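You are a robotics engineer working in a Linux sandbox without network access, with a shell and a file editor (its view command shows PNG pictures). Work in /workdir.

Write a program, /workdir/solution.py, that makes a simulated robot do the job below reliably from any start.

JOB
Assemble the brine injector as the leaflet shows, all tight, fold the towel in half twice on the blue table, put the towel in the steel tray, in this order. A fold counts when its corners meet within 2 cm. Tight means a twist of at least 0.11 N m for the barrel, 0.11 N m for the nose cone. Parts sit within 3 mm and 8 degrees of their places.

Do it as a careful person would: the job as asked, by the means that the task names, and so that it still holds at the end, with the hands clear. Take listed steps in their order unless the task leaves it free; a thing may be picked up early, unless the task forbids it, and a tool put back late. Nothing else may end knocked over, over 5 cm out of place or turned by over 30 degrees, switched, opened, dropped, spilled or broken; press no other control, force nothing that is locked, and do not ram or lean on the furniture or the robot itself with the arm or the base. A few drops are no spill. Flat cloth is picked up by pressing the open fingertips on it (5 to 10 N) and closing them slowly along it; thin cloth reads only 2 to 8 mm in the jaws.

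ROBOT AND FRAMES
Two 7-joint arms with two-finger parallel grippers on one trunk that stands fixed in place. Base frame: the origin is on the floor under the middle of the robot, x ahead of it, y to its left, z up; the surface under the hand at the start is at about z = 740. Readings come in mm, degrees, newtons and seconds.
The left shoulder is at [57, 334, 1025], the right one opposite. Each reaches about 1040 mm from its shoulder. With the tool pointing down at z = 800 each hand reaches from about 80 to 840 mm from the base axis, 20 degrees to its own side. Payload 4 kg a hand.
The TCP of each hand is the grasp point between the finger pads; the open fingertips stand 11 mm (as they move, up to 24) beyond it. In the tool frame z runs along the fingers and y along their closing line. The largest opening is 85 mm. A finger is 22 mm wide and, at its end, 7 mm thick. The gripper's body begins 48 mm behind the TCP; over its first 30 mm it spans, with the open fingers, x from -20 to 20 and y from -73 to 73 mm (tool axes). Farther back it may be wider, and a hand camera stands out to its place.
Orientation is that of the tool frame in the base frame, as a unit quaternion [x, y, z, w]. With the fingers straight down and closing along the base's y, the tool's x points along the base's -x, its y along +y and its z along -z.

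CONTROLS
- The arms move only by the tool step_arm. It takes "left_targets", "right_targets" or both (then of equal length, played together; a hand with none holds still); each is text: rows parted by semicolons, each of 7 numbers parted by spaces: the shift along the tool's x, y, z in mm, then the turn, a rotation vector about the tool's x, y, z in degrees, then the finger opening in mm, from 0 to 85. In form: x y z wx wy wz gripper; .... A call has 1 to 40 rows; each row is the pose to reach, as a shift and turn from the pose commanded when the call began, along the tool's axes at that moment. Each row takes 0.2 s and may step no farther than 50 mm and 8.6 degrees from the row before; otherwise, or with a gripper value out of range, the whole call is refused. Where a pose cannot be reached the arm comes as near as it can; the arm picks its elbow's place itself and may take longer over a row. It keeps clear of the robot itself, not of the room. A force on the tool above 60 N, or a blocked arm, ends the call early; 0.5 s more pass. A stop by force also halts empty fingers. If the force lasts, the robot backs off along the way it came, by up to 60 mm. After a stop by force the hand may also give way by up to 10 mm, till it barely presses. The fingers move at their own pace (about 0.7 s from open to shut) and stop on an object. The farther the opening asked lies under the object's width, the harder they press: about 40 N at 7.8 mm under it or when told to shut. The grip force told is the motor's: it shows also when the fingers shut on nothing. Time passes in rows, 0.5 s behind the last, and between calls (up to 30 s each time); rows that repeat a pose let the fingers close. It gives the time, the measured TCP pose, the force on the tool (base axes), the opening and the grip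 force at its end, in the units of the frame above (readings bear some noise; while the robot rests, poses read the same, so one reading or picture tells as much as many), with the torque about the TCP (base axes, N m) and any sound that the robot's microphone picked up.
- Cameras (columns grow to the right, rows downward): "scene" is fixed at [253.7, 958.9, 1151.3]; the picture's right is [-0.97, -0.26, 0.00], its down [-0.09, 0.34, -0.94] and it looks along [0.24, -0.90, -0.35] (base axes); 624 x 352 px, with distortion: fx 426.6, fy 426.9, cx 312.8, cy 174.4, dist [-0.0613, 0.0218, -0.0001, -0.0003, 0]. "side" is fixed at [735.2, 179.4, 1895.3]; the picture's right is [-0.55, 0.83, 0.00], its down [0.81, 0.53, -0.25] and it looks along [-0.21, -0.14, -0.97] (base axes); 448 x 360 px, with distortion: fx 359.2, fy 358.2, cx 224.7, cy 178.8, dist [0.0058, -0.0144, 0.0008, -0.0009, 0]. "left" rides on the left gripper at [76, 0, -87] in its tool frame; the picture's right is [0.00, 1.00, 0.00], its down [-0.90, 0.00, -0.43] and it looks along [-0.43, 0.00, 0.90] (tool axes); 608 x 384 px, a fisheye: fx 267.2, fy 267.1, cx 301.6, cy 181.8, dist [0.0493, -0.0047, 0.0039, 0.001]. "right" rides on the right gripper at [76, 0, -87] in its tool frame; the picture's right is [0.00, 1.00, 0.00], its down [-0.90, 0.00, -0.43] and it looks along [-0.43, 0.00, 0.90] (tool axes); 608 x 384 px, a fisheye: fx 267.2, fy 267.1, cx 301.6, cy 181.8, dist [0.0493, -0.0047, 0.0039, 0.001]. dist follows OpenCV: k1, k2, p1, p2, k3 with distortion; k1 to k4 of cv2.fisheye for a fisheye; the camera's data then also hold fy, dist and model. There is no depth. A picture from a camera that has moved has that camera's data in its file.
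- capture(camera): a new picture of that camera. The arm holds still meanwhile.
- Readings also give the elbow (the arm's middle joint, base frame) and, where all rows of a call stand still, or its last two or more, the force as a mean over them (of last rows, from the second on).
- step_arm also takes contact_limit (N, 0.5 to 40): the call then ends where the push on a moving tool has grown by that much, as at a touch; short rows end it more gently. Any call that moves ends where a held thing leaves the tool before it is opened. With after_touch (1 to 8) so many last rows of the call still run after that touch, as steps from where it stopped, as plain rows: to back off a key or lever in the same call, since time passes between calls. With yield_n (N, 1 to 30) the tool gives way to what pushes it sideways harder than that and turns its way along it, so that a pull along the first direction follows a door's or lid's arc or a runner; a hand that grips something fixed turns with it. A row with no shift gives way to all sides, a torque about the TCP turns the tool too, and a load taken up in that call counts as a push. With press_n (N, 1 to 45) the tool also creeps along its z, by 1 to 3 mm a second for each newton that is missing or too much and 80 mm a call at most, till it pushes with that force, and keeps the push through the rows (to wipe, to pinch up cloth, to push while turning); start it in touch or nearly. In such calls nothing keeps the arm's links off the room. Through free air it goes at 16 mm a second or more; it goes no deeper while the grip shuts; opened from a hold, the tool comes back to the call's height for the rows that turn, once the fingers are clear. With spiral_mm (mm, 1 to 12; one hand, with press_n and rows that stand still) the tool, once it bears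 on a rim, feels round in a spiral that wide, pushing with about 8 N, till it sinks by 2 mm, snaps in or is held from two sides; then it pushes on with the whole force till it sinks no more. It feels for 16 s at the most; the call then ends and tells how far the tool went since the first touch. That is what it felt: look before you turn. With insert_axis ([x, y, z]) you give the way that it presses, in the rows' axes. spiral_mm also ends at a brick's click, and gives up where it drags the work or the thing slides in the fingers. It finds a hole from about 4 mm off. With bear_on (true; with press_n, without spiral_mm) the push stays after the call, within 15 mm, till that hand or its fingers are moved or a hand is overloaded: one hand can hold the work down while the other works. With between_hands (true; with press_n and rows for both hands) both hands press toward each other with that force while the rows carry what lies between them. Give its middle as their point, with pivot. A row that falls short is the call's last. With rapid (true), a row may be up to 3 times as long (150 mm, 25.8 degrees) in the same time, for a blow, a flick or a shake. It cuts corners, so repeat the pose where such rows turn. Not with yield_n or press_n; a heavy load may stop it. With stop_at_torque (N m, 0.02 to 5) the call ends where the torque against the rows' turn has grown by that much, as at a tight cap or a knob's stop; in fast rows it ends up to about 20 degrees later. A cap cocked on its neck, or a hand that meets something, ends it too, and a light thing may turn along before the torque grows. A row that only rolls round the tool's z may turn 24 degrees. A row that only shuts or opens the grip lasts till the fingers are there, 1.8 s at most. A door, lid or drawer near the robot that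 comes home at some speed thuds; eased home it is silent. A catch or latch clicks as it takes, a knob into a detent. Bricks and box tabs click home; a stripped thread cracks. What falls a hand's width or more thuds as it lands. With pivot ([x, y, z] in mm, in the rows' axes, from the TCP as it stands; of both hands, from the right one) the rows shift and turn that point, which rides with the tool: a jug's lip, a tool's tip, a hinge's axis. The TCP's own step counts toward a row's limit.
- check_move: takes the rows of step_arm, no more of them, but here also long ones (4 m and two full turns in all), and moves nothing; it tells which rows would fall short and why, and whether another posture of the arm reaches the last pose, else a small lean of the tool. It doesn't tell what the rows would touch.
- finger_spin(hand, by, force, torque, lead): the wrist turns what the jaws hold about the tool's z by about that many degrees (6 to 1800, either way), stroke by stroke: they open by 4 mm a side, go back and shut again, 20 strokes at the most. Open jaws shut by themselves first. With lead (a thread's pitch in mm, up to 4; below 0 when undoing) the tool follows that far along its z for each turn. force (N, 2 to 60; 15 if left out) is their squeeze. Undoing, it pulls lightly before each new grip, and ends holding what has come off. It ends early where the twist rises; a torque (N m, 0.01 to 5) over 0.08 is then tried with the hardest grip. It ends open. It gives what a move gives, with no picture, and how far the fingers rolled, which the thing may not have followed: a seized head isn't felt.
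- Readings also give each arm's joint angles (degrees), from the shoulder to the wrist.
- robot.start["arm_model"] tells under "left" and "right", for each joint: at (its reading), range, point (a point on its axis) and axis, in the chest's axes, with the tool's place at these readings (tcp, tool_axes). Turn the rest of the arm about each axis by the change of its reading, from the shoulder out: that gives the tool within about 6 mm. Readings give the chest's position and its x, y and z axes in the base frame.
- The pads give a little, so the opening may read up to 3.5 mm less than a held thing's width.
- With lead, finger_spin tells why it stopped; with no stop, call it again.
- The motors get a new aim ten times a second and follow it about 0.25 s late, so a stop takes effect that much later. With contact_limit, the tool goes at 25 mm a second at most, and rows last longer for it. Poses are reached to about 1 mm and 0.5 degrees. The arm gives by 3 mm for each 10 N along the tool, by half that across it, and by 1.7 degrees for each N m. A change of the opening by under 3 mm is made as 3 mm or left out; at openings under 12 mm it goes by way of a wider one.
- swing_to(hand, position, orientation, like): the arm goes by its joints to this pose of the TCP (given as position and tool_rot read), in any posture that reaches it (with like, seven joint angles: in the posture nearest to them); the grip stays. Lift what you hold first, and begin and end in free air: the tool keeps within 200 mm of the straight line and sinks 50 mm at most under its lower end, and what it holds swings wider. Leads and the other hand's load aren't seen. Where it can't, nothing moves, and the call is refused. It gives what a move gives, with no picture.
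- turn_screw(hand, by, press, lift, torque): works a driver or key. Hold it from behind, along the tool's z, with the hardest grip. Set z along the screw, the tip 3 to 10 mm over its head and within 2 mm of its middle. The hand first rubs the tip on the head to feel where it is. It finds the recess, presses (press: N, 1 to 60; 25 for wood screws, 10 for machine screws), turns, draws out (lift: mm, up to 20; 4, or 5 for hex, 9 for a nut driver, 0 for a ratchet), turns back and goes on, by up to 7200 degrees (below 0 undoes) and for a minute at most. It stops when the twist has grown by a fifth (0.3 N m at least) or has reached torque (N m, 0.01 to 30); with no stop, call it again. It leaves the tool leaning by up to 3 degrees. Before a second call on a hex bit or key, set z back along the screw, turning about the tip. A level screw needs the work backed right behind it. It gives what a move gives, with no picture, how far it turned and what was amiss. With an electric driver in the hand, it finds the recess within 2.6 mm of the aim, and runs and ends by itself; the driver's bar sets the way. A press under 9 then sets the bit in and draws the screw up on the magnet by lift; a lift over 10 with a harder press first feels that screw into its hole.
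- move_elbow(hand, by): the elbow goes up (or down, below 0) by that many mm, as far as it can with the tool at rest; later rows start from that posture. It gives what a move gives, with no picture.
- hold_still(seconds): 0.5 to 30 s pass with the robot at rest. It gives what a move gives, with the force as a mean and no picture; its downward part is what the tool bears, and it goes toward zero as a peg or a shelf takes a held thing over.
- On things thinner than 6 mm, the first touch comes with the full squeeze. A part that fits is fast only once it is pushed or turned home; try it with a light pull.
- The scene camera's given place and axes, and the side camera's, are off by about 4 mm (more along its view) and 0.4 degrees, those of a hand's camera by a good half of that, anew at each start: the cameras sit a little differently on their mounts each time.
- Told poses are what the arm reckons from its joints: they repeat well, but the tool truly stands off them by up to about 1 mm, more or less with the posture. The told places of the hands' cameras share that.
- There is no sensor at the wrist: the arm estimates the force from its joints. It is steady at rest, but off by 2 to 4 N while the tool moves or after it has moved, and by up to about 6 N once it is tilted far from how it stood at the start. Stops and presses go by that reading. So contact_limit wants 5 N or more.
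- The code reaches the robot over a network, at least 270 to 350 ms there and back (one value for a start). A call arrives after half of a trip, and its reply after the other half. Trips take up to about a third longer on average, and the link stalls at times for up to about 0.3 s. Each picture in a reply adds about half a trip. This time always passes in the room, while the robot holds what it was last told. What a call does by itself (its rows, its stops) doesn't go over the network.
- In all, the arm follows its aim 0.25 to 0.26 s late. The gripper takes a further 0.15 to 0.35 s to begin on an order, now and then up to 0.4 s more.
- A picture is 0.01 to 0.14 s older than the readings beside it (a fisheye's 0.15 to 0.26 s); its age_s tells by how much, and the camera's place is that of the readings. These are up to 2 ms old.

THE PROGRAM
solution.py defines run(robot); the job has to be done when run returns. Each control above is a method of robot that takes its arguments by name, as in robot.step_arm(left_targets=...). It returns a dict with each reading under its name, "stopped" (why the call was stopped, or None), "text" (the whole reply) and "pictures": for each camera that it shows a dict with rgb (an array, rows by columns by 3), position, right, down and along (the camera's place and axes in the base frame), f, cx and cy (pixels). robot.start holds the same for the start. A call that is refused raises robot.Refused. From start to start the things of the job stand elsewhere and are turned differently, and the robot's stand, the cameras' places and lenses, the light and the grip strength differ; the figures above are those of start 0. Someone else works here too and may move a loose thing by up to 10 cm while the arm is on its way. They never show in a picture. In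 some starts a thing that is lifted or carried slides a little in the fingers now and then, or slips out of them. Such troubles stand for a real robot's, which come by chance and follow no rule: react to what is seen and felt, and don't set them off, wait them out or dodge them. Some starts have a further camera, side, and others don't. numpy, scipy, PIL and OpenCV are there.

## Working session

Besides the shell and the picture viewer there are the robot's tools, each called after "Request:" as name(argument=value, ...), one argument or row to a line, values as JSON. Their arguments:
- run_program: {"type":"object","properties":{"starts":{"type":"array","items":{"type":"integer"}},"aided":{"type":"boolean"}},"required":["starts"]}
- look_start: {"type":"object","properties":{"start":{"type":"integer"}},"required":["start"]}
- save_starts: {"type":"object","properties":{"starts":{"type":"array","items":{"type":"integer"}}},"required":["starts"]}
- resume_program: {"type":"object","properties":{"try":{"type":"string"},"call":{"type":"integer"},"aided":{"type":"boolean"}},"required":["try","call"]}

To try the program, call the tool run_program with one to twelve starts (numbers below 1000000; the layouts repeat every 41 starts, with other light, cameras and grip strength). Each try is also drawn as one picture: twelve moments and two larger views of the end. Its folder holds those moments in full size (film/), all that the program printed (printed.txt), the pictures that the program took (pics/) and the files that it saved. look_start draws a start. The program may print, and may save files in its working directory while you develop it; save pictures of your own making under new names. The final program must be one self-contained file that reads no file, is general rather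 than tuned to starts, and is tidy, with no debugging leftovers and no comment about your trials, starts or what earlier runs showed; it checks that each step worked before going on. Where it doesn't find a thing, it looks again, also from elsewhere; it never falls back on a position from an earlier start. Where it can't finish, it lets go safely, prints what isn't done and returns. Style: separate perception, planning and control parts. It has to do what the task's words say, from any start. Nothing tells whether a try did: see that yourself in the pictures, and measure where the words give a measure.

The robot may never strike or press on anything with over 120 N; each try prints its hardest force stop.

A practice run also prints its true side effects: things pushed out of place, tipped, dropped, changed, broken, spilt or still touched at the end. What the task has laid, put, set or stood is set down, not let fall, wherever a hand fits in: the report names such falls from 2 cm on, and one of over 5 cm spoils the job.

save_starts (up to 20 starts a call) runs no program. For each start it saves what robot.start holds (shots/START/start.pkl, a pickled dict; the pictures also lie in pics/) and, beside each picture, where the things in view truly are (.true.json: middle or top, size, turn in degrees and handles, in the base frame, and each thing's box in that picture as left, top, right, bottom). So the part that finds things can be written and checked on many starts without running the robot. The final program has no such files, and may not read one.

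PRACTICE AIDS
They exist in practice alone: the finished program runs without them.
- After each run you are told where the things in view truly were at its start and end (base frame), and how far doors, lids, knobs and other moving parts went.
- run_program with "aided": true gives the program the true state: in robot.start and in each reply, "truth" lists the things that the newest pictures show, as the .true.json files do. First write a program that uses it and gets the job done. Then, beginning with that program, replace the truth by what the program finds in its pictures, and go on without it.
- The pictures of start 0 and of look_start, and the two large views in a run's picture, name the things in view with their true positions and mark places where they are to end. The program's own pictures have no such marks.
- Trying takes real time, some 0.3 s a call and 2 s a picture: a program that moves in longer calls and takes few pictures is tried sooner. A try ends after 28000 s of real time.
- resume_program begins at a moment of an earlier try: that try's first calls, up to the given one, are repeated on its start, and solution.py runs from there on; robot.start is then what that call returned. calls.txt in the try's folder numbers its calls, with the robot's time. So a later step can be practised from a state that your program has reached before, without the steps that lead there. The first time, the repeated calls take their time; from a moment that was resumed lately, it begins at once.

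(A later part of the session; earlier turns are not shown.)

Request:
run_program(
  starts=[2,22,32,40,7,38,18,63,48,79,12,5],
  aided=true,
)

```text
start 2: the program ran to its end; ended at 503 s after 165 calls; force stops 0; side effects: none; picture: runs/017_start2/film.png
truly, at the start (base frame, mm): plunger middle [650.0, 300.0, 809.0], turned -96.0 degrees; dose collar middle [528.0, 257.0, 757.0], turned 54.0 degrees; return spring middle [806.0, 366.0, 754.0], turned 94.0 degrees; winged cap middle [379.0, 475.0, 747.0], turned 78.0 degrees; piston middle [396.0, 198.0, 749.0], turned -34.0 degrees; barrel middle [596.0, 417.0, 757.0], turned 133.0 degrees; nose cone middle [408.0, 297.0, 766.0], turned 35.0 degrees; needle middle [582.0, 273.0, 781.0], turned -96.0 degrees; needle guard middle [571.0, 189.0, 759.0], turned 9.0 degrees; wide nozzle middle [498.0, 387.0, 751.0], turned 119.0 degrees; towel middle [525.0, -96.0, 760.0], its own corners [[520.0, -44.0, 742.0], [625.0, -146.0, 743.0], [541.0, -140.0, 795.0], [400.0, -54.0, 743.0]], 27% lying open; blue table top [680.0, -75.0, 740.0], turned -90.0 degrees; tray top [520.0, -422.0, 744.0], turned -103.0 degrees; drying board middle [526.0, 312.0, 755.0], turned -96.0 degrees; leaflet middle [785.0, -38.0, 873.0], turned -105.0 degrees
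truly, at the end (base frame, mm): plunger middle [650.0, 300.0, 809.0], turned -96.0 degrees; dose collar middle [528.0, 257.0, 757.0], turned 54.0 degrees; return spring middle [806.0, 366.0, 754.0], turned 94.0 degrees; winged cap middle [379.0, 475.0, 747.0], turned 78.0 degrees; piston middle [396.0, 198.0, 749.0], turned -34.0 degrees; barrel middle [596.0, 417.0, 757.0], turned 133.0 degrees; nose cone middle [408.0, 297.0, 766.0], turned 35.0 degrees; needle middle [582.0, 273.0, 781.0], turned -96.0 degrees; needle guard middle [571.0, 189.0, 759.0], turned 9.0 degrees; wide nozzle middle [498.0, 387.0, 751.0], turned 119.0 degrees; towel middle [460.0, -69.0, 743.0], its own corners [[360.0, -245.0, 741.0], [378.0, 46.0, 747.0], [568.0, 99.0, 741.0], [603.0, -240.0, 741.0]], 77% lying open; blue table top [680.0, -75.0, 740.0], turned -90.0 degrees; tray top [520.0, -422.0, 744.0], turned -103.0 degrees; leaflet middle [785.0, -38.0, 873.0], turned -105.0 degrees; steel tray middle [520.0, -422.0, 752.0], turned -103.0 degrees; drying board middle [526.0, 312.0, 755.0], turned -96.0 degrees
time up

start 22: the program ran to its end; ended at 504 s after 180 calls; force stops 0; side effects: none; picture: runs/017_start22/film.png
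truly, at the start (base frame, mm): plunger middle [715.0, 320.0, 809.0], turned -90.0 degrees; dose collar middle [464.0, 424.0, 747.0], turned -110.0 degrees; return spring middle [395.0, 281.0, 754.0], turned -19.0 degrees; winged cap middle [789.0, 470.0, 747.0], turned -94.0 degrees; piston middle [460.0, 347.0, 759.0], turned 88.0 degrees; barrel middle [429.0, 212.0, 756.0], turned -19.0 degrees; nose cone middle [596.0, 152.0, 763.0], turned -87.0 degrees; needle middle [650.0, 287.0, 781.0], turned -90.0 degrees; needle guard middle [545.0, 412.0, 747.0], turned -53.0 degrees; wide nozzle middle [779.0, 288.0, 747.0], turned -153.0 degrees; towel middle [564.0, -115.0, 759.0], its own corners [[568.0, -46.0, 748.0], [674.0, -169.0, 741.0], [567.0, -161.0, 801.0], [441.0, -77.0, 743.0]], 29% lying open; blue table top [730.0, -75.0, 740.0], turned -90.0 degrees; tray top [676.0, -450.0, 744.0], turned -105.0 degrees; drying board middle [590.0, 320.0, 755.0], turned -90.0 degrees; steel tray middle [676.0, -450.0, 752.0], turned -105.0 degrees; leaflet middle [838.0, 31.0, 873.0], turned -91.0 degrees
truly, at the end (base frame, mm): plunger middle [715.0, 320.0, 809.0], turned -90.0 degrees; dose collar middle [464.0, 424.0, 747.0], turned -110.0 degrees; return spring middle [395.0, 281.0, 754.0], turned -19.0 degrees; winged cap middle [789.0, 470.0, 747.0], turned -94.0 degrees; piston middle [460.0, 347.0, 759.0], turned 88.0 degrees; barrel middle [429.0, 212.0, 756.0], turned -19.0 degrees; nose cone middle [596.0, 152.0, 763.0], turned -87.0 degrees; needle middle [650.0, 287.0, 781.0], turned -90.0 degrees; needle guard middle [545.0, 412.0, 747.0], turned -53.0 degrees; wide nozzle middle [779.0, 288.0, 747.0], turned -153.0 degrees; towel middle [675.0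, -444.0, 753.0], its own corners [[618.0, -343.0, 745.0], [643.0, -342.0, 749.0], [644.0, -349.0, 754.0], [648.0, -348.0, 750.0]], 24% lying open; blue table top [730.0, -75.0, 740.0], turned -90.0 degrees; tray top [676.0, -450.0, 744.0], turned -105.0 degrees; steel tray middle [676.0, -450.0, 752.0], turned -105.0 degrees; leaflet middle [838.0, 31.0, 873.0], turned -91.0 degrees
stowed at 499, gap 30
time up

start 32: the program ran to its end; ended at 509 s after 172 calls; force stops 0; side effects: in towel is still touched; picture: runs/017_start32/film.png
truly, at the start (base frame, mm): plunger middle [715.0, 320.0, 809.0], turned -90.0 degrees; dose collar middle [433.0, 219.0, 747.0], turned -30.0 degrees; return spring middle [757.0, 471.0, 754.0], turned -175.0 degrees; winged cap middle [499.0, 167.0, 747.0], turned 58.0 degrees; piston middle [810.0, 233.0, 749.0], turned -20.0 degrees; barrel middle [837.0, 422.0, 757.0], turned -135.0 degrees; nose cone middle [531.0, 408.0, 756.0], turned -88.0 degrees; needle middle [650.0, 287.0, 781.0], turned -90.0 degrees; needle guard middle [728.0, 421.0, 747.0], turned -49.0 degrees; wide nozzle middle [548.0, 304.0, 757.0], turned 21.0 degrees; towel middle [568.0, -129.0, 757.0], its own corners [[587.0, -81.0, 741.0], [639.0, -197.0, 748.0], [557.0, -155.0, 795.0], [485.0, -13.0, 745.0]], 29% lying open; blue table top [730.0, -75.0, 740.0], turned -90.0 degrees; tray top [573.0, -376.0, 744.0], turned -98.0 degrees; drying board middle [590.0, 320.0, 755.0], turned -90.0 degrees; steel tray middle [573.0, -376.0, 752.0], turned -98.0 degrees
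truly, at the end (base frame, mm): plunger middle [715.0, 320.0, 809.0], turned -90.0 degrees; dose collar middle [433.0, 219.0, 747.0], turned -30.0 degrees; return spring middle [757.0, 471.0, 754.0], turned -175.0 degrees; winged cap middle [499.0, 167.0, 747.0], turned 58.0 degrees; piston middle [810.0, 233.0, 749.0], turned -20.0 degrees; barrel middle [837.0, 422.0, 757.0], turned -135.0 degrees; nose cone middle [531.0, 408.0, 756.0], turned -88.0 degrees; needle middle [650.0, 287.0, 781.0], turned -90.0 degrees; needle guard middle [728.0, 421.0, 747.0], turned -49.0 degrees; wide nozzle middle [548.0, 304.0, 757.0], turned 21.0 degrees; towel middle [554.0, -380.0, 752.0], its own corners [[506.0, -450.0, 745.0], [507.0, -453.0, 749.0], [493.0, -449.0, 745.0], [500.0, -441.0, 747.0]], 23% lying open; blue table top [730.0, -75.0, 740.0], turned -90.0 degrees; tray top [573.0, -376.0, 744.0], turned -98.0 degrees; steel tray middle [573.0, -376.0, 752.0], turned -98.0 degrees; drying board middle [590.0, 320.0, 755.0], turned -90.0 degrees
stowed at 480, gap 20
time up

start 40: the program ran to its end; ended at 505 s after 175 calls; force stops 0; side effects: in towel is still touched; picture: runs/017_start40/film.png
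truly, at the start (base frame, mm): plunger middle [715.0, 320.0, 809.0], turned -90.0 degrees; dose collar middle [681.0, 423.0, 747.0], turned -32.0 degrees; return spring middle [749.0, 212.0, 754.0], turned -153.0 degrees; winged cap middle [434.0, 491.0, 747.0], turned -85.0 degrees; piston middle [627.0, 463.0, 749.0], turned -171.0 degrees; barrel middle [439.0, 173.0, 756.0], turned 24.0 degrees; nose cone middle [516.0, 427.0, 756.0], turned 55.0 degrees; needle middle [650.0, 287.0, 781.0], turned -90.0 degrees; needle guard middle [438.0, 216.0, 747.0], turned -107.0 degrees; wide nozzle middle [777.0, 365.0, 747.0], turned 64.0 degrees; towel middle [559.0, -154.0, 758.0], its own corners [[570.0, -99.0, 743.0], [666.0, -157.0, 778.0], [572.0, -191.0, 789.0], [439.0, -90.0, 743.0]], 28% lying open; blue table top [730.0, -75.0, 740.0], turned -90.0 degrees; tray top [592.0, -382.0, 744.0], turned -102.0 degrees; drying board middle [590.0, 320.0, 755.0], turned -90.0 degrees
truly, at the end (base frame, mm): plunger middle [715.0, 320.0, 809.0], turned -90.0 degrees; dose collar middle [681.0, 423.0, 747.0], turned -32.0 degrees; return spring middle [749.0, 212.0, 754.0], turned -153.0 degrees; winged cap middle [434.0, 491.0, 747.0], turned -85.0 degrees; piston middle [627.0, 463.0, 749.0], turned -171.0 degrees; barrel middle [433.0, 187.0, 757.0], turned 114.0 degrees; nose cone middle [516.0, 427.0, 756.0], turned 55.0 degrees; needle middle [650.0, 287.0, 781.0], turned -90.0 degrees; needle guard middle [415.0, 226.0, 747.0], turned -21.0 degrees; wide nozzle middle [777.0, 365.0, 747.0], turned 64.0 degrees; towel middle [678.0, -99.0, 753.0], its own corners [[606.0, -77.0, 741.0], [698.0, 47.0, 748.0], [709.0, -208.0, 748.0], [710.0, -198.0, 759.0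]], 27% lying open; blue table top [730.0, -75.0, 740.0], turned -90.0 degrees; tray top [592.0, -382.0, 744.0], turned -102.0 degrees; leaflet middle [910.0, -15.0, 873.0], turned -101.0 degrees; steel tray middle [592.0, -382.0, 752.0], turned -102.0 degrees; drying board middle [590.0, 320.0, 755.0], turned -90.0 degrees
stowed at 357, gap 28
time up

start 7: the program ran to its end; ended at 504 s after 180 calls; force stops 0; side effects: none; picture: runs/017_start7/film.png
truly, at the start (base frame, mm): plunger middle [762.0, 447.0, 809.0], turned -80.0 degrees; dose collar middle [620.0, 544.0, 747.0], turned -168.0 degrees; return spring middle [539.0, 464.0, 764.0], turned -61.0 degrees; winged cap middle [544.0, 224.0, 747.0], turned 17.0 degrees; piston middle [443.0, 242.0, 749.0], turned 37.0 degrees; barrel middle [399.0, 459.0, 756.0], turned 81.0 degrees; nose cone middle [589.0, 372.0, 766.0], turned -24.0 degrees; needle middle [704.0, 404.0, 781.0], turned -80.0 degrees; needle guard middle [521.0, 412.0, 757.0], turned 84.0 degrees; wide nozzle middle [811.0, 431.0, 747.0], turned -112.0 degrees; towel middle [587.0, 17.0, 759.0], its own corners [[602.0, 77.0, 743.0], [671.0, -45.0, 751.0], [540.0, -7.0, 806.0], [481.0, 109.0, 744.0]], 31% lying open; blue table top [730.0, 25.0, 740.0], turned -90.0 degrees; tray top [563.0, -287.0, 744.0], turned -115.0 degrees; drying board middle [639.0, 426.0, 755.0], turned -80.0 degrees
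truly, at the end (base frame, mm): plunger middle [762.0, 447.0, 809.0], turned -80.0 degrees; dose collar middle [620.0, 544.0, 747.0], turned -168.0 degrees; return spring middle [539.0, 464.0, 764.0], turned -61.0 degrees; winged cap middle [544.0, 222.0, 747.0], turned 19.0 degrees; piston middle [438.0, 251.0, 749.0], turned 48.0 degrees; barrel middle [399.0, 459.0, 756.0], turned 81.0 degrees; nose cone middle [589.0, 372.0, 766.0], turned -24.0 degrees; needle middle [704.0, 404.0, 781.0], turned -80.0 degrees; needle guard middle [521.0, 412.0, 757.0], turned 84.0 degrees; wide nozzle middle [811.0, 431.0, 747.0], turned -112.0 degrees; towel middle [491.0, 193.0, 756.0], its own corners [[451.0, 94.0, 741.0], [421.0, 189.0, 741.0], [470.0, 127.0, 741.0], [541.0, 75.0, 748.0]], 23% lying open; blue table top [730.0, 25.0, 740.0], turned -90.0 degrees; tray top [563.0, -287.0, 744.0], turned -115.0 degrees; drying board middle [639.0, 426.0, 755.0], turned -80.0 degrees
stowed at 321, gap 29
time up

start 38: the program ran to its end; ended at 501 s after 180 calls; force stops 0; side effects: in towel is still touched; picture: runs/017_start38/film.png
truly, at the start (base frame, mm): plunger middle [665.0, 320.0, 809.0], turned -90.0 degrees; dose collar middle [724.0, 344.0, 747.0], turned -104.0 degrees; return spring middle [433.0, 300.0, 764.0], turned -101.0 degrees; winged cap middle [511.0, 145.0, 747.0], turned -88.0 degrees; piston middle [463.0, 445.0, 749.0], turned 53.0 degrees; barrel middle [430.0, 175.0, 756.0], turned 49.0 degrees; nose cone middle [444.0, 111.0, 756.0], turned -132.0 degrees; needle middle [600.0, 287.0, 781.0], turned -90.0 degrees; needle guard middle [457.0, 360.0, 757.0], turned 81.0 degrees; wide nozzle middle [628.0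, 422.0, 747.0], turned 103.0 degrees; towel middle [522.0, -133.0, 760.0], its own corners [[553.0, -83.0, 744.0], [608.0, -177.0, 752.0], [527.0, -187.0, 805.0], [440.0, -9.0, 743.0]], 32% lying open; blue table top [680.0, -75.0, 740.0], turned -90.0 degrees; tray top [522.0, -473.0, 744.0], turned -71.0 degrees; drying board middle [540.0, 320.0, 755.0], turned -90.0 degrees
truly, at the end (base frame, mm): plunger middle [665.0, 320.0, 809.0], turned -90.0 degrees; dose collar middle [724.0, 344.0, 747.0], turned -104.0 degrees; return spring middle [433.0, 300.0, 764.0], turned -101.0 degrees; winged cap middle [511.0, 145.0, 747.0], turned -88.0 degrees; piston middle [463.0, 445.0, 749.0], turned 53.0 degrees; barrel middle [430.0, 175.0, 756.0], turned 49.0 degrees; nose cone middle [444.0, 111.0, 756.0], turned -132.0 degrees; needle middle [600.0, 287.0, 781.0], turned -90.0 degrees; needle guard middle [457.0, 360.0, 757.0], turned 81.0 degrees; wide nozzle middle [628.0, 422.0, 747.0], turned 103.0 degrees; towel middle [607.0, -139.0, 749.0], its own corners [[667.0, 37.0, 741.0], [465.0, -201.0, 748.0], [669.0, -320.0, 742.0], [555.0, -47.0, 741.0]], 44% lying open; blue table top [680.0, -75.0, 740.0], turned -90.0 degrees; tray top [522.0, -473.0, 744.0], turned -71.0 degrees; leaflet middle [851.0, -91.0, 873.0], turned -77.0 degrees; steel tray middle [522.0, -473.0, 752.0], turned -71.0 degrees; drying board middle [540.0, 320.0, 755.0], turned -90.0 degrees
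stowed at 360, gap 16
time up

start 18: the program ran to its end; ended at 506 s after 173 calls; force stops 0; side effects: in towel is still touched; picture: runs/017_start18/film.png
truly, at the start (base frame, mm): plunger middle [665.0, 370.0, 809.0], turned -90.0 degrees; dose collar middle [356.0, 406.0, 747.0], turned -173.0 degrees; return spring middle [561.0, 413.0, 764.0], turned -79.0 degrees; winged cap middle [369.0, 148.0, 747.0], turned 86.0 degrees; piston middle [595.0, 223.0, 761.0], turned -47.0 degrees; barrel middle [745.0, 383.0, 756.0], turned -119.0 degrees; nose cone middle [490.0, 178.0, 756.0], turned 85.0 degrees; needle middle [600.0, 337.0, 781.0], turned -90.0 degrees; needle guard middle [396.0, 440.0, 754.0], turned 157.0 degrees; wide nozzle middle [610.0, 449.0, 748.0], turned 132.0 degrees; towel middle [565.0, -27.0, 762.0], its own corners [[583.0, 18.0, 751.0], [651.0, -81.0, 747.0], [565.0, -43.0, 771.0], [494.0, 74.0, 742.0]], 24% lying open; blue table top [680.0, -25.0, 740.0], turned -90.0 degrees; tray top [499.0, -411.0, 744.0], turned -81.0 degrees; drying board middle [540.0, 370.0, 755.0], turned -90.0 degrees
truly, at the end (base frame, mm): plunger middle [665.0, 370.0, 809.0], turned -90.0 degrees; dose collar middle [356.0, 406.0, 747.0], turned -173.0 degrees; return spring middle [561.0, 413.0, 764.0], turned -79.0 degrees; winged cap middle [369.0, 148.0, 747.0], turned 86.0 degrees; piston middle [595.0, 223.0, 761.0], turned -47.0 degrees; barrel middle [745.0, 383.0, 756.0], turned -119.0 degrees; nose cone middle [490.0, 178.0, 756.0], turned 85.0 degrees; needle middle [600.0, 337.0, 781.0], turned -90.0 degrees; needle guard middle [396.0, 440.0, 754.0], turned 157.0 degrees; wide nozzle middle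 [610.0, 449.0, 748.0], turned 132.0 degrees; towel middle [504.0, -105.0, 747.0], its own corners [[393.0, 73.0, 754.0], [401.0, -263.0, 765.0], [648.0, -283.0, 741.0], [647.0, 50.0, 741.0]], 88% lying open; blue table top [680.0, -25.0, 740.0], turned -90.0 degrees; tray top [499.0, -411.0, 744.0], turned -81.0 degrees; steel tray middle [499.0, -411.0, 752.0], turned -81.0 degrees; drying board middle [540.0, 370.0, 755.0], turned -90.0 degrees; leaflet middle [809.0, 66.0, 873.0], turned -91.0 degrees
stowed at 308, gap 58
time up

start 63: the program ran to its end; ended at 500 s after 182 calls; force stops 0; side effects: in towel is still touched; picture: runs/017_start63/film.png
truly, at the start (base frame, mm): plunger middle [715.0, 320.0, 809.0], turned -90.0 degrees; dose collar middle [464.0, 424.0, 747.0], turned -110.0 degrees; return spring middle [395.0, 281.0, 754.0], turned -19.0 degrees; winged cap middle [789.0, 470.0, 747.0], turned -94.0 degrees; piston middle [460.0, 347.0, 759.0], turned 88.0 degrees; barrel middle [429.0, 212.0, 756.0], turned -19.0 degrees; nose cone middle [596.0, 152.0, 763.0], turned -87.0 degrees; needle middle [650.0, 287.0, 781.0], turned -90.0 degrees; needle guard middle [545.0, 412.0, 747.0], turned -53.0 degrees; wide nozzle middle [779.0, 288.0, 747.0], turned -153.0 degrees; towel middle [564.0, -115.0, 759.0], its own corners [[568.0, -46.0, 748.0], [674.0, -169.0, 741.0], [567.0, -161.0, 801.0], [441.0, -77.0, 743.0]], 29% lying open; blue table top [730.0, -75.0, 740.0], turned -90.0 degrees; tray top [676.0, -450.0, 744.0], turned -105.0 degrees; drying board middle [590.0, 320.0, 755.0], turned -90.0 degrees
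truly, at the end (base frame, mm): plunger middle [715.0, 320.0, 809.0], turned -90.0 degrees; dose collar middle [464.0, 424.0, 747.0], turned -110.0 degrees; return spring middle [395.0, 281.0, 754.0], turned -19.0 degrees; winged cap middle [789.0, 470.0, 747.0], turned -94.0 degrees; piston middle [460.0, 347.0, 759.0], turned 88.0 degrees; barrel middle [429.0, 212.0, 756.0], turned -19.0 degrees; nose cone middle [596.0, 152.0, 763.0], turned -87.0 degrees; needle middle [650.0, 287.0, 781.0], turned -90.0 degrees; needle guard middle [545.0, 412.0, 747.0], turned -53.0 degrees; wide nozzle middle [779.0, 288.0, 747.0], turned -153.0 degrees; towel middle [556.0, -108.0, 750.0], its own corners [[635.0, -36.0, 741.0], [642.0, -55.0, 741.0], [642.0, -62.0, 754.0], [639.0, -63.0, 751.0]], 20% lying open; blue table top [730.0, -75.0, 740.0], turned -90.0 degrees; tray top [676.0, -450.0, 744.0], turned -105.0 degrees; leaflet middle [838.0, 31.0, 873.0], turned -91.0 degrees; drying board middle [590.0, 320.0, 755.0], turned -90.0 degrees; steel tray middle [676.0, -450.0, 752.0], turned -105.0 degrees
time up

start 48: the program ran to its end; ended at 506 s after 183 calls; force stops 0; side effects: none; picture: runs/017_start48/film.png
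truly, at the start (base frame, mm): plunger middle [762.0, 447.0, 809.0], turned -80.0 degrees; dose collar middle [620.0, 544.0, 747.0], turned -168.0 degrees; return spring middle [539.0, 464.0, 764.0], turned -61.0 degrees; winged cap middle [544.0, 224.0, 747.0], turned 17.0 degrees; piston middle [443.0, 242.0, 749.0], turned 37.0 degrees; barrel middle [399.0, 459.0, 756.0], turned 81.0 degrees; nose cone middle [589.0, 372.0, 766.0], turned -24.0 degrees; needle middle [704.0, 404.0, 781.0], turned -80.0 degrees; needle guard middle [521.0, 413.0, 757.0], turned 84.0 degrees; wide nozzle middle [811.0, 431.0, 747.0], turned -112.0 degrees; towel middle [587.0, 17.0, 759.0], its own corners [[602.0, 77.0, 743.0], [671.0, -45.0, 751.0], [540.0, -7.0, 806.0], [481.0, 109.0, 744.0]], 31% lying open; blue table top [730.0, 25.0, 740.0], turned -90.0 degrees; tray top [563.0, -287.0, 744.0], turned -115.0 degrees; drying board middle [639.0, 426.0, 755.0], turned -80.0 degrees; steel tray middle [563.0, -287.0, 752.0], turned -115.0 degrees
truly, at the end (base frame, mm): plunger middle [762.0, 447.0, 809.0], turned -80.0 degrees; dose collar middle [620.0, 544.0, 747.0], turned -168.0 degrees; return spring middle [539.0, 464.0, 764.0], turned -61.0 degrees; winged cap middle [561.0, 215.0, 747.0], turned 47.0 degrees; piston middle [442.0, 245.0, 749.0], turned 42.0 degrees; barrel middle [399.0, 459.0, 756.0], turned 81.0 degrees; nose cone middle [589.0, 372.0, 766.0], turned -24.0 degrees; needle middle [704.0, 404.0, 781.0], turned -80.0 degrees; needle guard middle [521.0, 413.0, 757.0], turned 84.0 degrees; wide nozzle middle [811.0, 431.0, 747.0], turned -112.0 degrees; towel middle [612.0, 34.0, 753.0], its own corners [[767.0, 90.0, 741.0], [491.0, -28.0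, 755.0], [691.0, -65.0, 742.0], [586.0, 65.0, 760.0]], 36% lying open; blue table top [730.0, 25.0, 740.0], turned -90.0 degrees; tray top [563.0, -287.0, 744.0], turned -115.0 degrees; drying board middle [639.0, 426.0, 755.0], turned -80.0 degrees; leaflet middle [878.0, 49.0, 873.0], turned -101.0 degrees; steel tray middle [563.0, -287.0, 752.0], turned -115.0 degrees
stowed at 340, gap 24
time up

start 79: the program ran to its end; ended at 502 s after 183 calls; force stops 0; side effects: in towel is still touched; picture: runs/017_start79/film.png
truly, at the start (base frame, mm): plunger middle [665.0, 320.0, 809.0], turned -90.0 degrees; dose collar middle [724.0, 344.0, 747.0], turned -104.0 degrees; return spring middle [433.0, 300.0, 764.0], turned -101.0 degrees; winged cap middle [511.0, 145.0, 747.0], turned -88.0 degrees; piston middle [463.0, 445.0, 749.0], turned 53.0 degrees; barrel middle [431.0, 175.0, 756.0], turned 49.0 degrees; nose cone middle [444.0, 111.0, 756.0], turned -132.0 degrees; needle middle [600.0, 287.0, 781.0], turned -90.0 degrees; needle guard middle [457.0, 360.0, 757.0], turned 81.0 degrees; wide nozzle middle [628.0, 421.0, 747.0], turned 103.0 degrees; towel middle [522.0, -133.0, 760.0], its own corners [[553.0, -83.0, 744.0], [608.0, -177.0, 752.0], [527.0, -188.0, 805.0], [440.0, -9.0, 743.0]], 32% lying open; blue table top [680.0, -75.0, 740.0], turned -90.0 degrees; tray top [522.0, -474.0, 744.0], turned -71.0 degrees; drying board middle [540.0, 320.0, 755.0], turned -90.0 degrees
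truly, at the end (base frame, mm): plunger middle [665.0, 320.0, 809.0], turned -90.0 degrees; dose collar middle [724.0, 344.0, 747.0], turned -104.0 degrees; return spring middle [433.0, 300.0, 764.0], turned -101.0 degrees; winged cap middle [511.0, 145.0, 747.0], turned -88.0 degrees; piston middle [463.0, 445.0, 749.0], turned 53.0 degrees; barrel middle [431.0, 175.0, 756.0], turned 49.0 degrees; nose cone middle [445.0, 93.0, 756.0], turned -130.0 degrees; needle middle [600.0, 287.0, 781.0], turned -90.0 degrees; needle guard middle [457.0, 360.0, 757.0], turned 81.0 degrees; wide nozzle middle [628.0, 421.0, 747.0], turned 103.0 degrees; towel middle [565.0, -169.0, 744.0], its own corners [[694.0, -77.0, 761.0], [394.0, -71.0, 741.0], [385.0, -253.0, 741.0], [672.0, -295.0, 753.0]], 65% lying open; blue table top [680.0, -75.0, 740.0], turned -90.0 degrees; tray top [522.0, -474.0, 744.0], turned -71.0 degrees; leaflet middle [851.0, -91.0, 873.0], turned -77.0 degrees; steel tray middle [522.0, -474.0, 752.0], turned -71.0 degrees; drying board middle [540.0, 320.0, 755.0], turned -90.0 degrees
stowed at 354, gap 15
time up

start 12: the program ran to its end; ended at 508 s after 176 calls; force stops 0; side effects: none; picture: runs/017_start12/film.png
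truly, at the start (base frame, mm): plunger middle [520.0, 321.0, 809.0], turned -84.0 degrees; dose collar middle [264.0, 434.0, 747.0], turned 6.0 degrees; return spring middle [383.0, 32.0, 754.0], turned -42.0 degrees; winged cap middle [489.0, 469.0, 747.0], turned 14.0 degrees; piston middle [271.0, 114.0, 749.0], turned 86.0 degrees; barrel middle [407.0, 450.0, 756.0], turned -113.0 degrees; nose cone middle [306.0, 292.0, 766.0], turned 43.0 degrees; needle middle [458.0, 282.0, 781.0], turned -84.0 degrees; needle guard middle [465.0, 170.0, 759.0], turned -9.0 degrees; wide nozzle middle [575.0, 295.0, 747.0], turned 4.0 degrees; towel middle [354.0, -110.0, 759.0], its own corners [[349.0, -50.0, 747.0], [441.0, -103.0, 783.0], [328.0, -131.0, 786.0], [245.0, -59.0, 744.0]], 25% lying open; blue table top [530.0, -75.0, 740.0], turned -90.0 degrees; tray top [490.0, -496.0, 744.0], turned -88.0 degrees; drying board middle [395.0, 309.0, 755.0], turned -84.0 degrees; leaflet middle [727.0, -86.0, 873.0], turned -84.0 degrees
truly, at the end (base frame, mm): plunger middle [520.0, 321.0, 809.0], turned -84.0 degrees; dose collar middle [264.0, 434.0, 747.0], turned 6.0 degrees; return spring middle [381.0, 35.0, 754.0], turned -48.0 degrees; winged cap middle [489.0, 469.0, 747.0], turned 14.0 degrees; piston middle [271.0, 114.0, 749.0], turned 86.0 degrees; barrel middle [407.0, 450.0, 756.0], turned -113.0 degrees; nose cone middle [306.0, 292.0, 766.0], turned 43.0 degrees; needle middle [458.0, 282.0, 781.0], turned -84.0 degrees; needle guard middle [465.0, 170.0, 759.0], turned -9.0 degrees; wide nozzle middle [575.0, 295.0, 747.0], turned 4.0 degrees; towel middle [279.0, -152.0, 746.0], its own corners [[428.0, -297.0, 741.0], [340.0, -122.0, 741.0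], [235.0, 17.0, 744.0], [241.0, -279.0, 742.0]], 57% lying open; blue table top [530.0, -75.0, 740.0], turned -90.0 degrees; tray top [490.0, -496.0, 744.0], turned -88.0 degrees; steel tray middle [490.0, -496.0, 752.0], turned -88.0 degrees; leaflet middle [727.0, -86.0, 873.0], turned -84.0 degrees; drying board middle [395.0, 309.0, 755.0], turned -84.0 degrees
stowed at 315, gap 15
time up

start 5: the program ran to its end; ended at 506 s after 177 calls; force stops 0; side effects: none; picture: runs/017_start5/film.png
truly, at the start (base frame, mm): plunger middle [565.0, 270.0, 809.0], turned -90.0 degrees; dose collar middle [349.0, 239.0, 757.0], turned 46.0 degrees; return spring middle [453.0, 401.0, 754.0], turned -169.0 degrees; winged cap middle [387.0, -23.0, 747.0], turned -133.0 degrees; piston middle [345.0, 432.0, 749.0], turned -40.0 degrees; barrel middle [252.0, 370.0, 756.0], turned 109.0 degrees; nose cone middle [380.0, 137.0, 756.0], turned 85.0 degrees; needle middle [500.0, 237.0, 781.0], turned -90.0 degrees; needle guard middle [377.0, 84.0, 747.0], turned 58.0 degrees; wide nozzle middle [423.0, 400.0, 747.0], turned 10.0 degrees; towel middle [469.0, -171.0, 759.0], its own corners [[486.0, -116.0, 743.0], [555.0, -183.0, 756.0], [480.0, -217.0, 796.0], [361.0, -81.0, 743.0]], 30% lying open; blue table top [580.0, -125.0, 740.0], turned -90.0 degrees; tray top [546.0, -422.0, 744.0], turned -111.0 degrees; drying board middle [440.0, 270.0, 755.0], turned -90.0 degrees; leaflet middle [725.0, 62.0, 873.0], turned -87.0 degrees; steel tray middle [546.0, -422.0, 752.0], turned -111.0 degrees
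truly, at the end (base frame, mm): plunger middle [565.0, 270.0, 809.0], turned -90.0 degrees; dose collar middle [349.0, 239.0, 757.0], turned 46.0 degrees; return spring middle [453.0, 401.0, 754.0], turned -169.0 degrees; winged cap middle [405.0, -5.0, 747.0], turned -116.0 degrees; piston middle [345.0, 432.0, 749.0], turned -40.0 degrees; barrel middle [252.0, 370.0, 756.0], turned 109.0 degrees; nose cone middle [380.0, 137.0, 756.0], turned 85.0 degrees; needle middle [500.0, 237.0, 781.0], turned -90.0 degrees; needle guard middle [380.0, 83.0, 747.0], turned -33.0 degrees; wide nozzle middle [423.0, 400.0, 747.0], turned 10.0 degrees; towel middle [474.0, -156.0, 745.0], its own corners [[304.0, -44.0, 747.0], [585.0, -41.0, 743.0], [579.0, -149.0, 747.0], [330.0, -222.0, 775.0]], 57% lying open; blue table top [580.0, -125.0, 740.0], turned -90.0 degrees; tray top [546.0, -422.0, 744.0], turned -111.0 degrees; drying board middle [440.0, 270.0, 755.0], turned -90.0 degrees; leaflet middle [725.0, 62.0, 873.0], turned -87.0 degrees
time up
```

```bash
cd /workdir; cat tools/tl.sh; for s in 2 22 32 40 7 38 18 63 48 79 12 5; do echo "== $s"; grep -h "PRINT" runs/017_start$s/log.txt | cut -c1-150; done
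```

```text
#!/bin/bash
# tl.sh RUN START... : one line for each handling of the towel
R=$1; shift
for s in "$@"; do echo "== $s"; python - "$R" "$s" <<'PY'
import sys,re
out=''
for l in open(f'/workdir/runs/{sys.argv[1]}_start{sys.argv[2]}/log.txt'):
    l=l.strip()
    if l.startswith('LOOK'):
        print(out); m=re.match(r'LOOK t=(\d+) folds (\d) area (\S+) rect (.*?) weaves \[(.*?)\] own.*open (\S+) top (\S+) gaps (\[.*?\])',l)
        out='t%s f%s a%s r%s %s o%s g%s'%(m[1],m[2],m[3],m[4],re.sub(r'[\[\] ]','',m[5].split('), (')[0]),m[6],m[8].replace(' ','') if m[2]!='0' else '') if m else l[:100]
    elif l.startswith('PLAN'): out+=' | '+re.sub(r"\[\('.*",'',re.sub(r'PLAN \S+ optcost|fold \[\] ','',l)).replace('  ',' ')+'/'.join(x[0]+p for x,p in re.findall(r"\('(\w+)'.*?\], (\d+)\)",l))
    elif l.startswith('DRAW'): a=l.split(' ',3); out+=' '+a[2][0]+a[3].replace(' ','')
    elif l.startswith('TAUT'): out+=' taut'+l.split()[2]
    elif l.startswith(('PRINT','VARIANT','FAIL')): out+=' ## '+l[:80]
print(out)
PY
done
== 2
PRINT fold 1  seen True true 10 in 0.00
PRINT fold 2  seen False true 140 in 0.00
PRINT time up
== 22
PRINT fold 1  seen True true 23 in 0.00
PRINT fold 2  seen False true 31 in 0.00
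PRINT fold 2 stowed seen True true 30 in 1.00
PRINT stowed at 499, gap 30
PRINT time up
== 32
PRINT fold 1  seen True true 2 in 0.00
PRINT fold 2  seen False true 31 in 0.00
PRINT fold 2 stowed seen True true 20 in 1.00
PRINT stowed at 480, gap 20
PRINT time up
== 40
PRINT fold 1  seen True true 21 in 0.00
PRINT fold 2  seen False true 28 in 0.00
PRINT fold 2 stowed seen True true 28 in 1.00
PRINT stowed at 357, gap 28
PRINT time up
== 7
PRINT fold 1  seen True true 5 in 0.00
PRINT fold 2  seen False true 27 in 0.00
PRINT fold 2 stowed seen True true 29 in 1.00
PRINT stowed at 321, gap 29
PRINT time up
== 38
PRINT fold 1  seen True true 6 in 0.00
PRINT fold 2  seen True true 17 in 0.00
PRINT fold 2 stowed seen True true 16 in 1.00
PRINT stowed at 360, gap 16
PRINT time up
== 18
PRINT fold 1  seen True true 10 in 0.00
PRINT fold 2  seen False true 28 in 0.00
PRINT fold 2 stowed seen True true 58 in 1.00
PRINT stowed at 308, gap 58
PRINT time up
== 63
PRINT fold 1  seen False true 38 in 0.00
PRINT fold 1  seen True true 6 in 0.00
PRINT fold 2  seen False true 29 in 0.00
PRINT time up
== 48
PRINT fold 1  seen True true 3 in 0.00
PRINT fold 2  seen True true 13 in 0.00
PRINT fold 2 stowed seen True true 24 in 1.00
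PRINT stowed at 340, gap 24
PRINT time up
== 79
PRINT fold 1  seen True true 11 in 0.00
PRINT fold 2  seen True true 17 in 0.00
PRINT fold 2 stowed seen True true 15 in 1.00
PRINT stowed at 354, gap 15
PRINT time up
== 12
PRINT fold 1  seen True true 14 in 0.00
PRINT fold 2  seen True true 35 in 0.00
PRINT fold 2 stowed seen True true 15 in 1.00
PRINT stowed at 315, gap 15
PRINT time up
== 5
PRINT time up
```

```bash
cd /workdir; tools/tl.sh 017 2 22 32 40 | cut -c1-230
```

```text
== 2

t27 f0 a0.30 r215 174 0  o0.27 g |  35.5 span -184 drop 305 lean 0 - front -102 way 0 r14/l0 T[2.9,2.3] T[2.9,2.3] taut309 T[2.9,2.3] T[3.2,2.3]
t93 f0 a0.46 r112 85 0 (7,4,2,0.1,0.0,0.6,0.0 o0.43 g |  42.6 span -217 drop 305 lean 30 - front 49 way 0 r0/l0 T[1.6,2.3] T[1.6,2.3] taut265 T[1.6,2.3] T[1.6,2.3]
t148 f0 a0.89 r314 297 0 (50,8,7,0.2,0.9,0.9,1.0) o0.92 g |  -22.6 fold [290. 175.] span 254 drop 159 lean 0 - front -11 way 0 r0/l0 T[2.3,2.3] T[2.3,2.3] T[2.3,2.3]
t193 f1 a0.54 r184 301 10 (21,3,7,1.0,0.0,0.4,0.4) o0.5 g[9,10,292,293,296,297] ## PRINT fold 1  seen True true 10 in 0.00 |  0.0 fold [175. 145.] span 139 drop 110 lean 0 - front 90 way 90 r0/l14 T[10.4,10.0] T[10.4,10.0] T[10.0,
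t248 f2 a0.35 r183 198 100 (11,4,3,0.5,0.1,0.0,0.4) o0.33 g[7,93,124,126,134,140] ## PRINT fold 2  seen False true 140 in 0.00 |  35.8 span -196 drop 305 lean 30 - front 31 way 0 r0/l0 T[2.3,2.3] T[2.3,2.3] taut308 T[2.3,2.3] T[2.
t299 f0 a0.75 r255 331 0 (29,8,7,0.8,0.2,1.0,0.2 o0.73 g |  16.9 span 305 drop 247 lean 0 - front -21 way 0 r0/l0 T[2.3,2.3] T[2.3,2.3] T[2.3,2.3]
t342 f0 a0.93 r266 356 0 (40,8,5,0.8,0.8,0.9,0.0) o0.89 g |  15.7 span 308 drop 247 lean 0 - front -1 way 0 r0/l0 T[2.3,2.3] T[2.3,2.3] T[2.3,2.3]
t379 f0 a0.89 r254 357 0 (37,8,6,0.8,0.4,1.0,0.2) o0.84 g |  30.4 span 178 drop 321 lean 0 - front -82 way 60 r0/l14 T[2.3,2.3] T[2.3,2.0] T[2.3,2.0]
t452 f0 a0.80 r328 273 0 (39,7,6,0.5,0.0,0.2,0.9) o0.8 g |  34.3 span 268 drop 252 lean 30 - front 148 way 180 l0/r14 T[2.0,2.0] T[2.0,2.3] T[2.0,2.3]
t495 f0 a0.82 r255 326 0 (39,7,6,0.8,0.0,0.1,0.9) o0.77 g |  33.3 span 269 drop 252 lean 30 - front -179 way 180 l0/r14 ## PRINT time up
== 22

t32 f0 a0.31 r208 176 0 (1,1,1,0.1,0.0,0.0,0.0) o0.29 g |  23.2 span -188 drop 305 lean 0 - front 78 way 0 r0/l14 T[2.2,2.2] T[2.2,2.2] taut309 T[2.2,1.9] T[2.2,2.2]
t80 f0 a0.44 r110 95 0 (14,4,5,0.6,0.0,0.2,0.0) o0.43 g |  14.8 span 177 drop 321 lean 0 - front 53 way 0 r0/l14 T[3.0,2.2] T[2.2,2.2] T[3.0,2.2]
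t122 f0 a0.58 r288 208 0 (14,8,4,0.4,0.2,1.0,0.0 o0.55 g |  37.0 span -267 drop 305 lean 0 - front 66 way 0 r0/l14 T[8.5,2.2] T[8.5,2.2] taut309 T[8.5,2.2] T[8.5,2.2]
t178 f0 a0.55 r151 319 0 (23,6,5,0.8,0.0,0.8,0.0) o0.52 g |  16.1 span 229 drop 264 lean 0 - front 35 way 0 r0/l0 T[1.9,2.2] T[1.9,2.2] T[2.2,2.2]
t228 f0 a0.87 r268 346 0 (38,8,5,0.8,0.5,1.0,0.0) o0.82 g |  13.9 span 305 drop 247 lean 0 - front 0 way 0 r0/l0 T[2.2,2.2] T[2.2,2.2] T[2.2,2.2]
t266 f0 a0.94 r268 357 0 (40,8,5,0.8,0.8,1.0,0.0) o0.91 g |  19.5 span 311 drop 247 lean 0 - front -0 way 0 r0/l0 T[2.2,2.2] T[2.2,2.2] T[2.2,2.2]
t303 f0 a0.92 r266 360 0 (40,8,5,0.8,0.6,1.0,0.0) o0.89 g |  23.7 span 176 drop 321 lean 0 - front 94 way 0 r0/l14 T[2.2,2.2] T[2.2,2.2] T[2.2,2.2]
t375 f0 a0.90 r329 287 0 (47,8,7,0.8,0.2,0.6,1.0) o0.87 g |  17.4 fold [290. 175.] span 249 drop 159 lean 30 - front 177 way 180 l0/r0 T[2.2,2.2] T[2.2,2.2] T[2.2,2.2]
t411 f1 a0.53 r182 300 12 (20,3,7,0.0,1.0,0.4,0.0) o0.51 g[7,23,276,283,298,305] ## PRINT fold 1  seen True true 23 in 0.00 |  1.6 fold [175. 145.] span 139 drop 110 lean 30 - front -90 way -90 l14/r0 T[6.7,10.0] T[6.3,10.0] T[6.3
t458 f2 a0.27 r155 185 25 (6,3,2,0.0,0.4,0.0,0.0) o0.26 g[2,2,3,29,29,31] ## PRINT fold 2  seen False true 31 in 0.00 |  1.3 span 0 drop 67 lean 0 CARRY front -87 way -15 r0 T[6.7] T[6.7] T[6.7] T[6.7]
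t499 f2 a0.23 r142 186 11 (9,3,3,0.0,0.0,0.0,0.0) o0.24 g[5,7,8,25,28,30] ## PRINT fold 2 stowed seen True true 30 in 1.00 ## PRINT stowed at 499, gap 30
t501 f0 a0.22 r145 179 0 (7,3,3,0.0,0.0,0.0,0.0) o0.24 g |  58.0 span 0 drop 390 lean 30 - front 165 way -90 r14 ## PRINT time up
== 32

t27 f0 a0.31 r212 178 0 (2,2,1,0.2,0.0,0.0,0.1) o0.29 g |  32.1 span -166 drop 305 lean 0 - front 47 way 0 r0/l14 T[2.0,2.4] T[2.0,2.4] taut310 T[2.0,2.4] T[2.0,2.4]
t77 f0 a0.51 r178 311 0 (11,6,3,0.1,0.0,0.1,0.0 o0.48 g |  18.1 span -142 drop 305 lean 0 - front 14 way 0 r14/l0 T[2.4,2.4] T[2.4,2.4] taut309 T[2.4,2.4] T[2.4,2.4]
t126 f0 a0.48 r141 107 0 (16,7,5,0.5,0.1,0.4,0.0) o0.45 g |  18.6 span 176 drop 321 lean 0 - front 64 way 0 r0/l14 T[3.6,2.0] T[3.6,2.0] T[3.6,2.0]
t188 f0 a0.57 r295 189 0 (10,7,2,0.2,0.0,0.9,0.0 o0.52 g |  20.9 span -119 drop 305 lean 0 - front 12 way 0 r14/l14 T[3.2,2.4] T[3.2,2.4] taut160 T[2.4,2.4] T[2.4,2.4]
t254 f0 a0.75 r329 254 0 (22,6,5,0.8,0.0,0.8,0.0 o0.71 g |  9.4 span 177 drop 321 lean 0 - front -2 way 0 r0/l14 T[2.4,2.4] T[2.4,2.4] T[2.4,2.4]
t304 f0 a0.89 r325 277 0 (38,6,7,1.0,0.0,0.3,0.8) o0.83 g |  -0.5 span 251 drop 308 lean 0 - front -2 way 0 r0/l0 T[2.8,2.4] T[2.8,2.4] T[2.8,2.4]
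t347 f0 a0.98 r333 300 0 (50,8,7,0.4,0.2,0.9,0.9) o0.93 g |  -21.5 fold [290. 175.] span 255 drop 159 lean 30 - front 180 way 180 l0/r0 T[2.4,2.8] T[2.4,2.8] T[2.4,2.8]
t391 f1 a0.54 r183 304 11 (21,3,7,0.0,1.0,0.4,0.4) o0.51 g[2,3,293,295,295,297] ## PRINT fold 1  seen True true 2 in 0.00 |  1.0 fold [175. 145.] span 139 drop 110 lean 30 - front 91 way 90 r0/l14 T[4.0,4.0] T[4.0,4.0] T[4.0,4.0]
t436 f2 a0.29 r161 187 28 (9,3,3,0.0,0.1,0.0,0.4) o0.28 g[8,9,15,17,21,31] ## PRINT fold 2  seen False true 31 in 0.00 |  1.8 span 0 drop 73 lean 0 CARRY front 87 way -7 r0 T[8.4] T[8.0] T[8.0] T[8.0]
t480 f2 a0.22 r135 180 27 (6,3,3,0.0,0.0,0.0,0.0) o0.24 g[6,12,15,15,18,19] ## PRINT fold 2 stowed seen True true 20 in 1.00 ## PRINT stowed at 480, gap 20
t483 f0 a0.22 r135 178 0 (6,3,3,0.0,0.0,0.0,0.0) o0.24 g |  64.5 span 0 drop 390 lean 0 - front -155 way 90 r0 ## PRINT time up
== 40

t27 f0 a0.30 r201 108 0 (1,1,1,0.2,0.0,0.2,0.0) o0.28 g |  25.6 span -154 drop 305 lean 0 - front 92 way 0 r14/l0 T[4.0,2.4] T[4.0,2.4] taut250 T[4.0,2.4] T[4.0,2.4]
t88 f0 a0.56 r193 271 0 (13,6,5,0.5,0.0,0.8,0.0) o0.53 g |  21.2 span 216 drop 321 lean 0 - front -49 way 0 r14/l0 T[2.4,2.4] T[2.4,2.4] T[2.4,2.4]
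t133 f0 a0.82 r268 320 0 (35,7,6,0.8,0.5,0.9,0.0) o0.81 g |  10.3 span 266 drop 252 lean 0 - front -3 way 0 r0/l0 T[2.4,2.4] T[2.4,2.4] T[2.4,2.4]
t173 f0 a0.88 r256 345 0 (48,8,6,0.9,0.8,1.0,1.0) o0.85 g |  15.2 span 223 drop 313 lean 0 - front 90 way 0 r0/l14 |  18.2 span 309 drop 247 lean 30 SPREAD front 178 way 180 l0/r0 T[2.4,2.4] T[2.4,2.4] T[2.4,2.4] T[2.4,2.4]
t226 f0 a0.95 r281 358 0 (48,8,7,0.7,0.9,0.3,1.0) o0.93 g |  16.6 fold [290. 175.] span 245 drop 159 lean 30 - front -84 way 180 l14/r0 T[2.4,2.4] T[2.4,2.4] T[2.4,2.4]
t268 f1 a0.53 r179 303 17 (21,3,7,0.0,0.5,0.4,0.0) o0.51 g[12,23,282,293,293,304] ## PRINT fold 1  seen True true 21 in 0.00 |  0.5 fold [175. 145.] span 139 drop 110 lean 30 - front 88 way 90 r0/l14 T[4.8,6.8] T[4.8,4.0] T[4.0,4.
t315 f2 a0.29 r162 189 27 (9,3,3,0.0,0.1,0.0,0.4) o0.27 g[14,16,18,25,25,31] ## PRINT fold 2  seen False true 28 in 0.00 |  1.7 span 0 drop 74 lean 0 CARRY front 89 way -12 r0 T[11.2] T[6.0] T[6.0] T[6.0]
t357 f2 a0.21 r136 180 23 (3,3,1,0.0,0.0,0.0,0.0) o0.24 g[15,15,20,21,24,33] ## PRINT fold 2 stowed seen True true 28 in 1.00 ## PRINT stowed at 357, gap 28
t360 f0 a0.21 r135 178 0 (5,3,2,0.0,0.0,0.0,0.0) o0.24 g |  64.6 span 0 drop 390 lean 0 - front -166 way 90 r0 T[4.3] T[4.0] T[2.4]
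t407 f0 a0.44 r282 180 0 (13,3,5,0.4,0.0,0.2,0.0 o0.45 g |  36.6 span 139 drop 333 lean 0 - front -20 way 0 r14/l14 T[4.8,2.4] T[4.8,2.4] T[4.8,2.4]
t463 f0 a0.38 r212 208 0 (6,2,4,0.5,0.0,0.3,0.0) o0.35 g |  30.6 span -190 drop 305 lean 0 - front 67 way 0 r0/l0 T[4.3,2.9] T[4.3,2.9] taut215 T[4.3,2.9] T[4.3,2.9] ## PRINT time up
```

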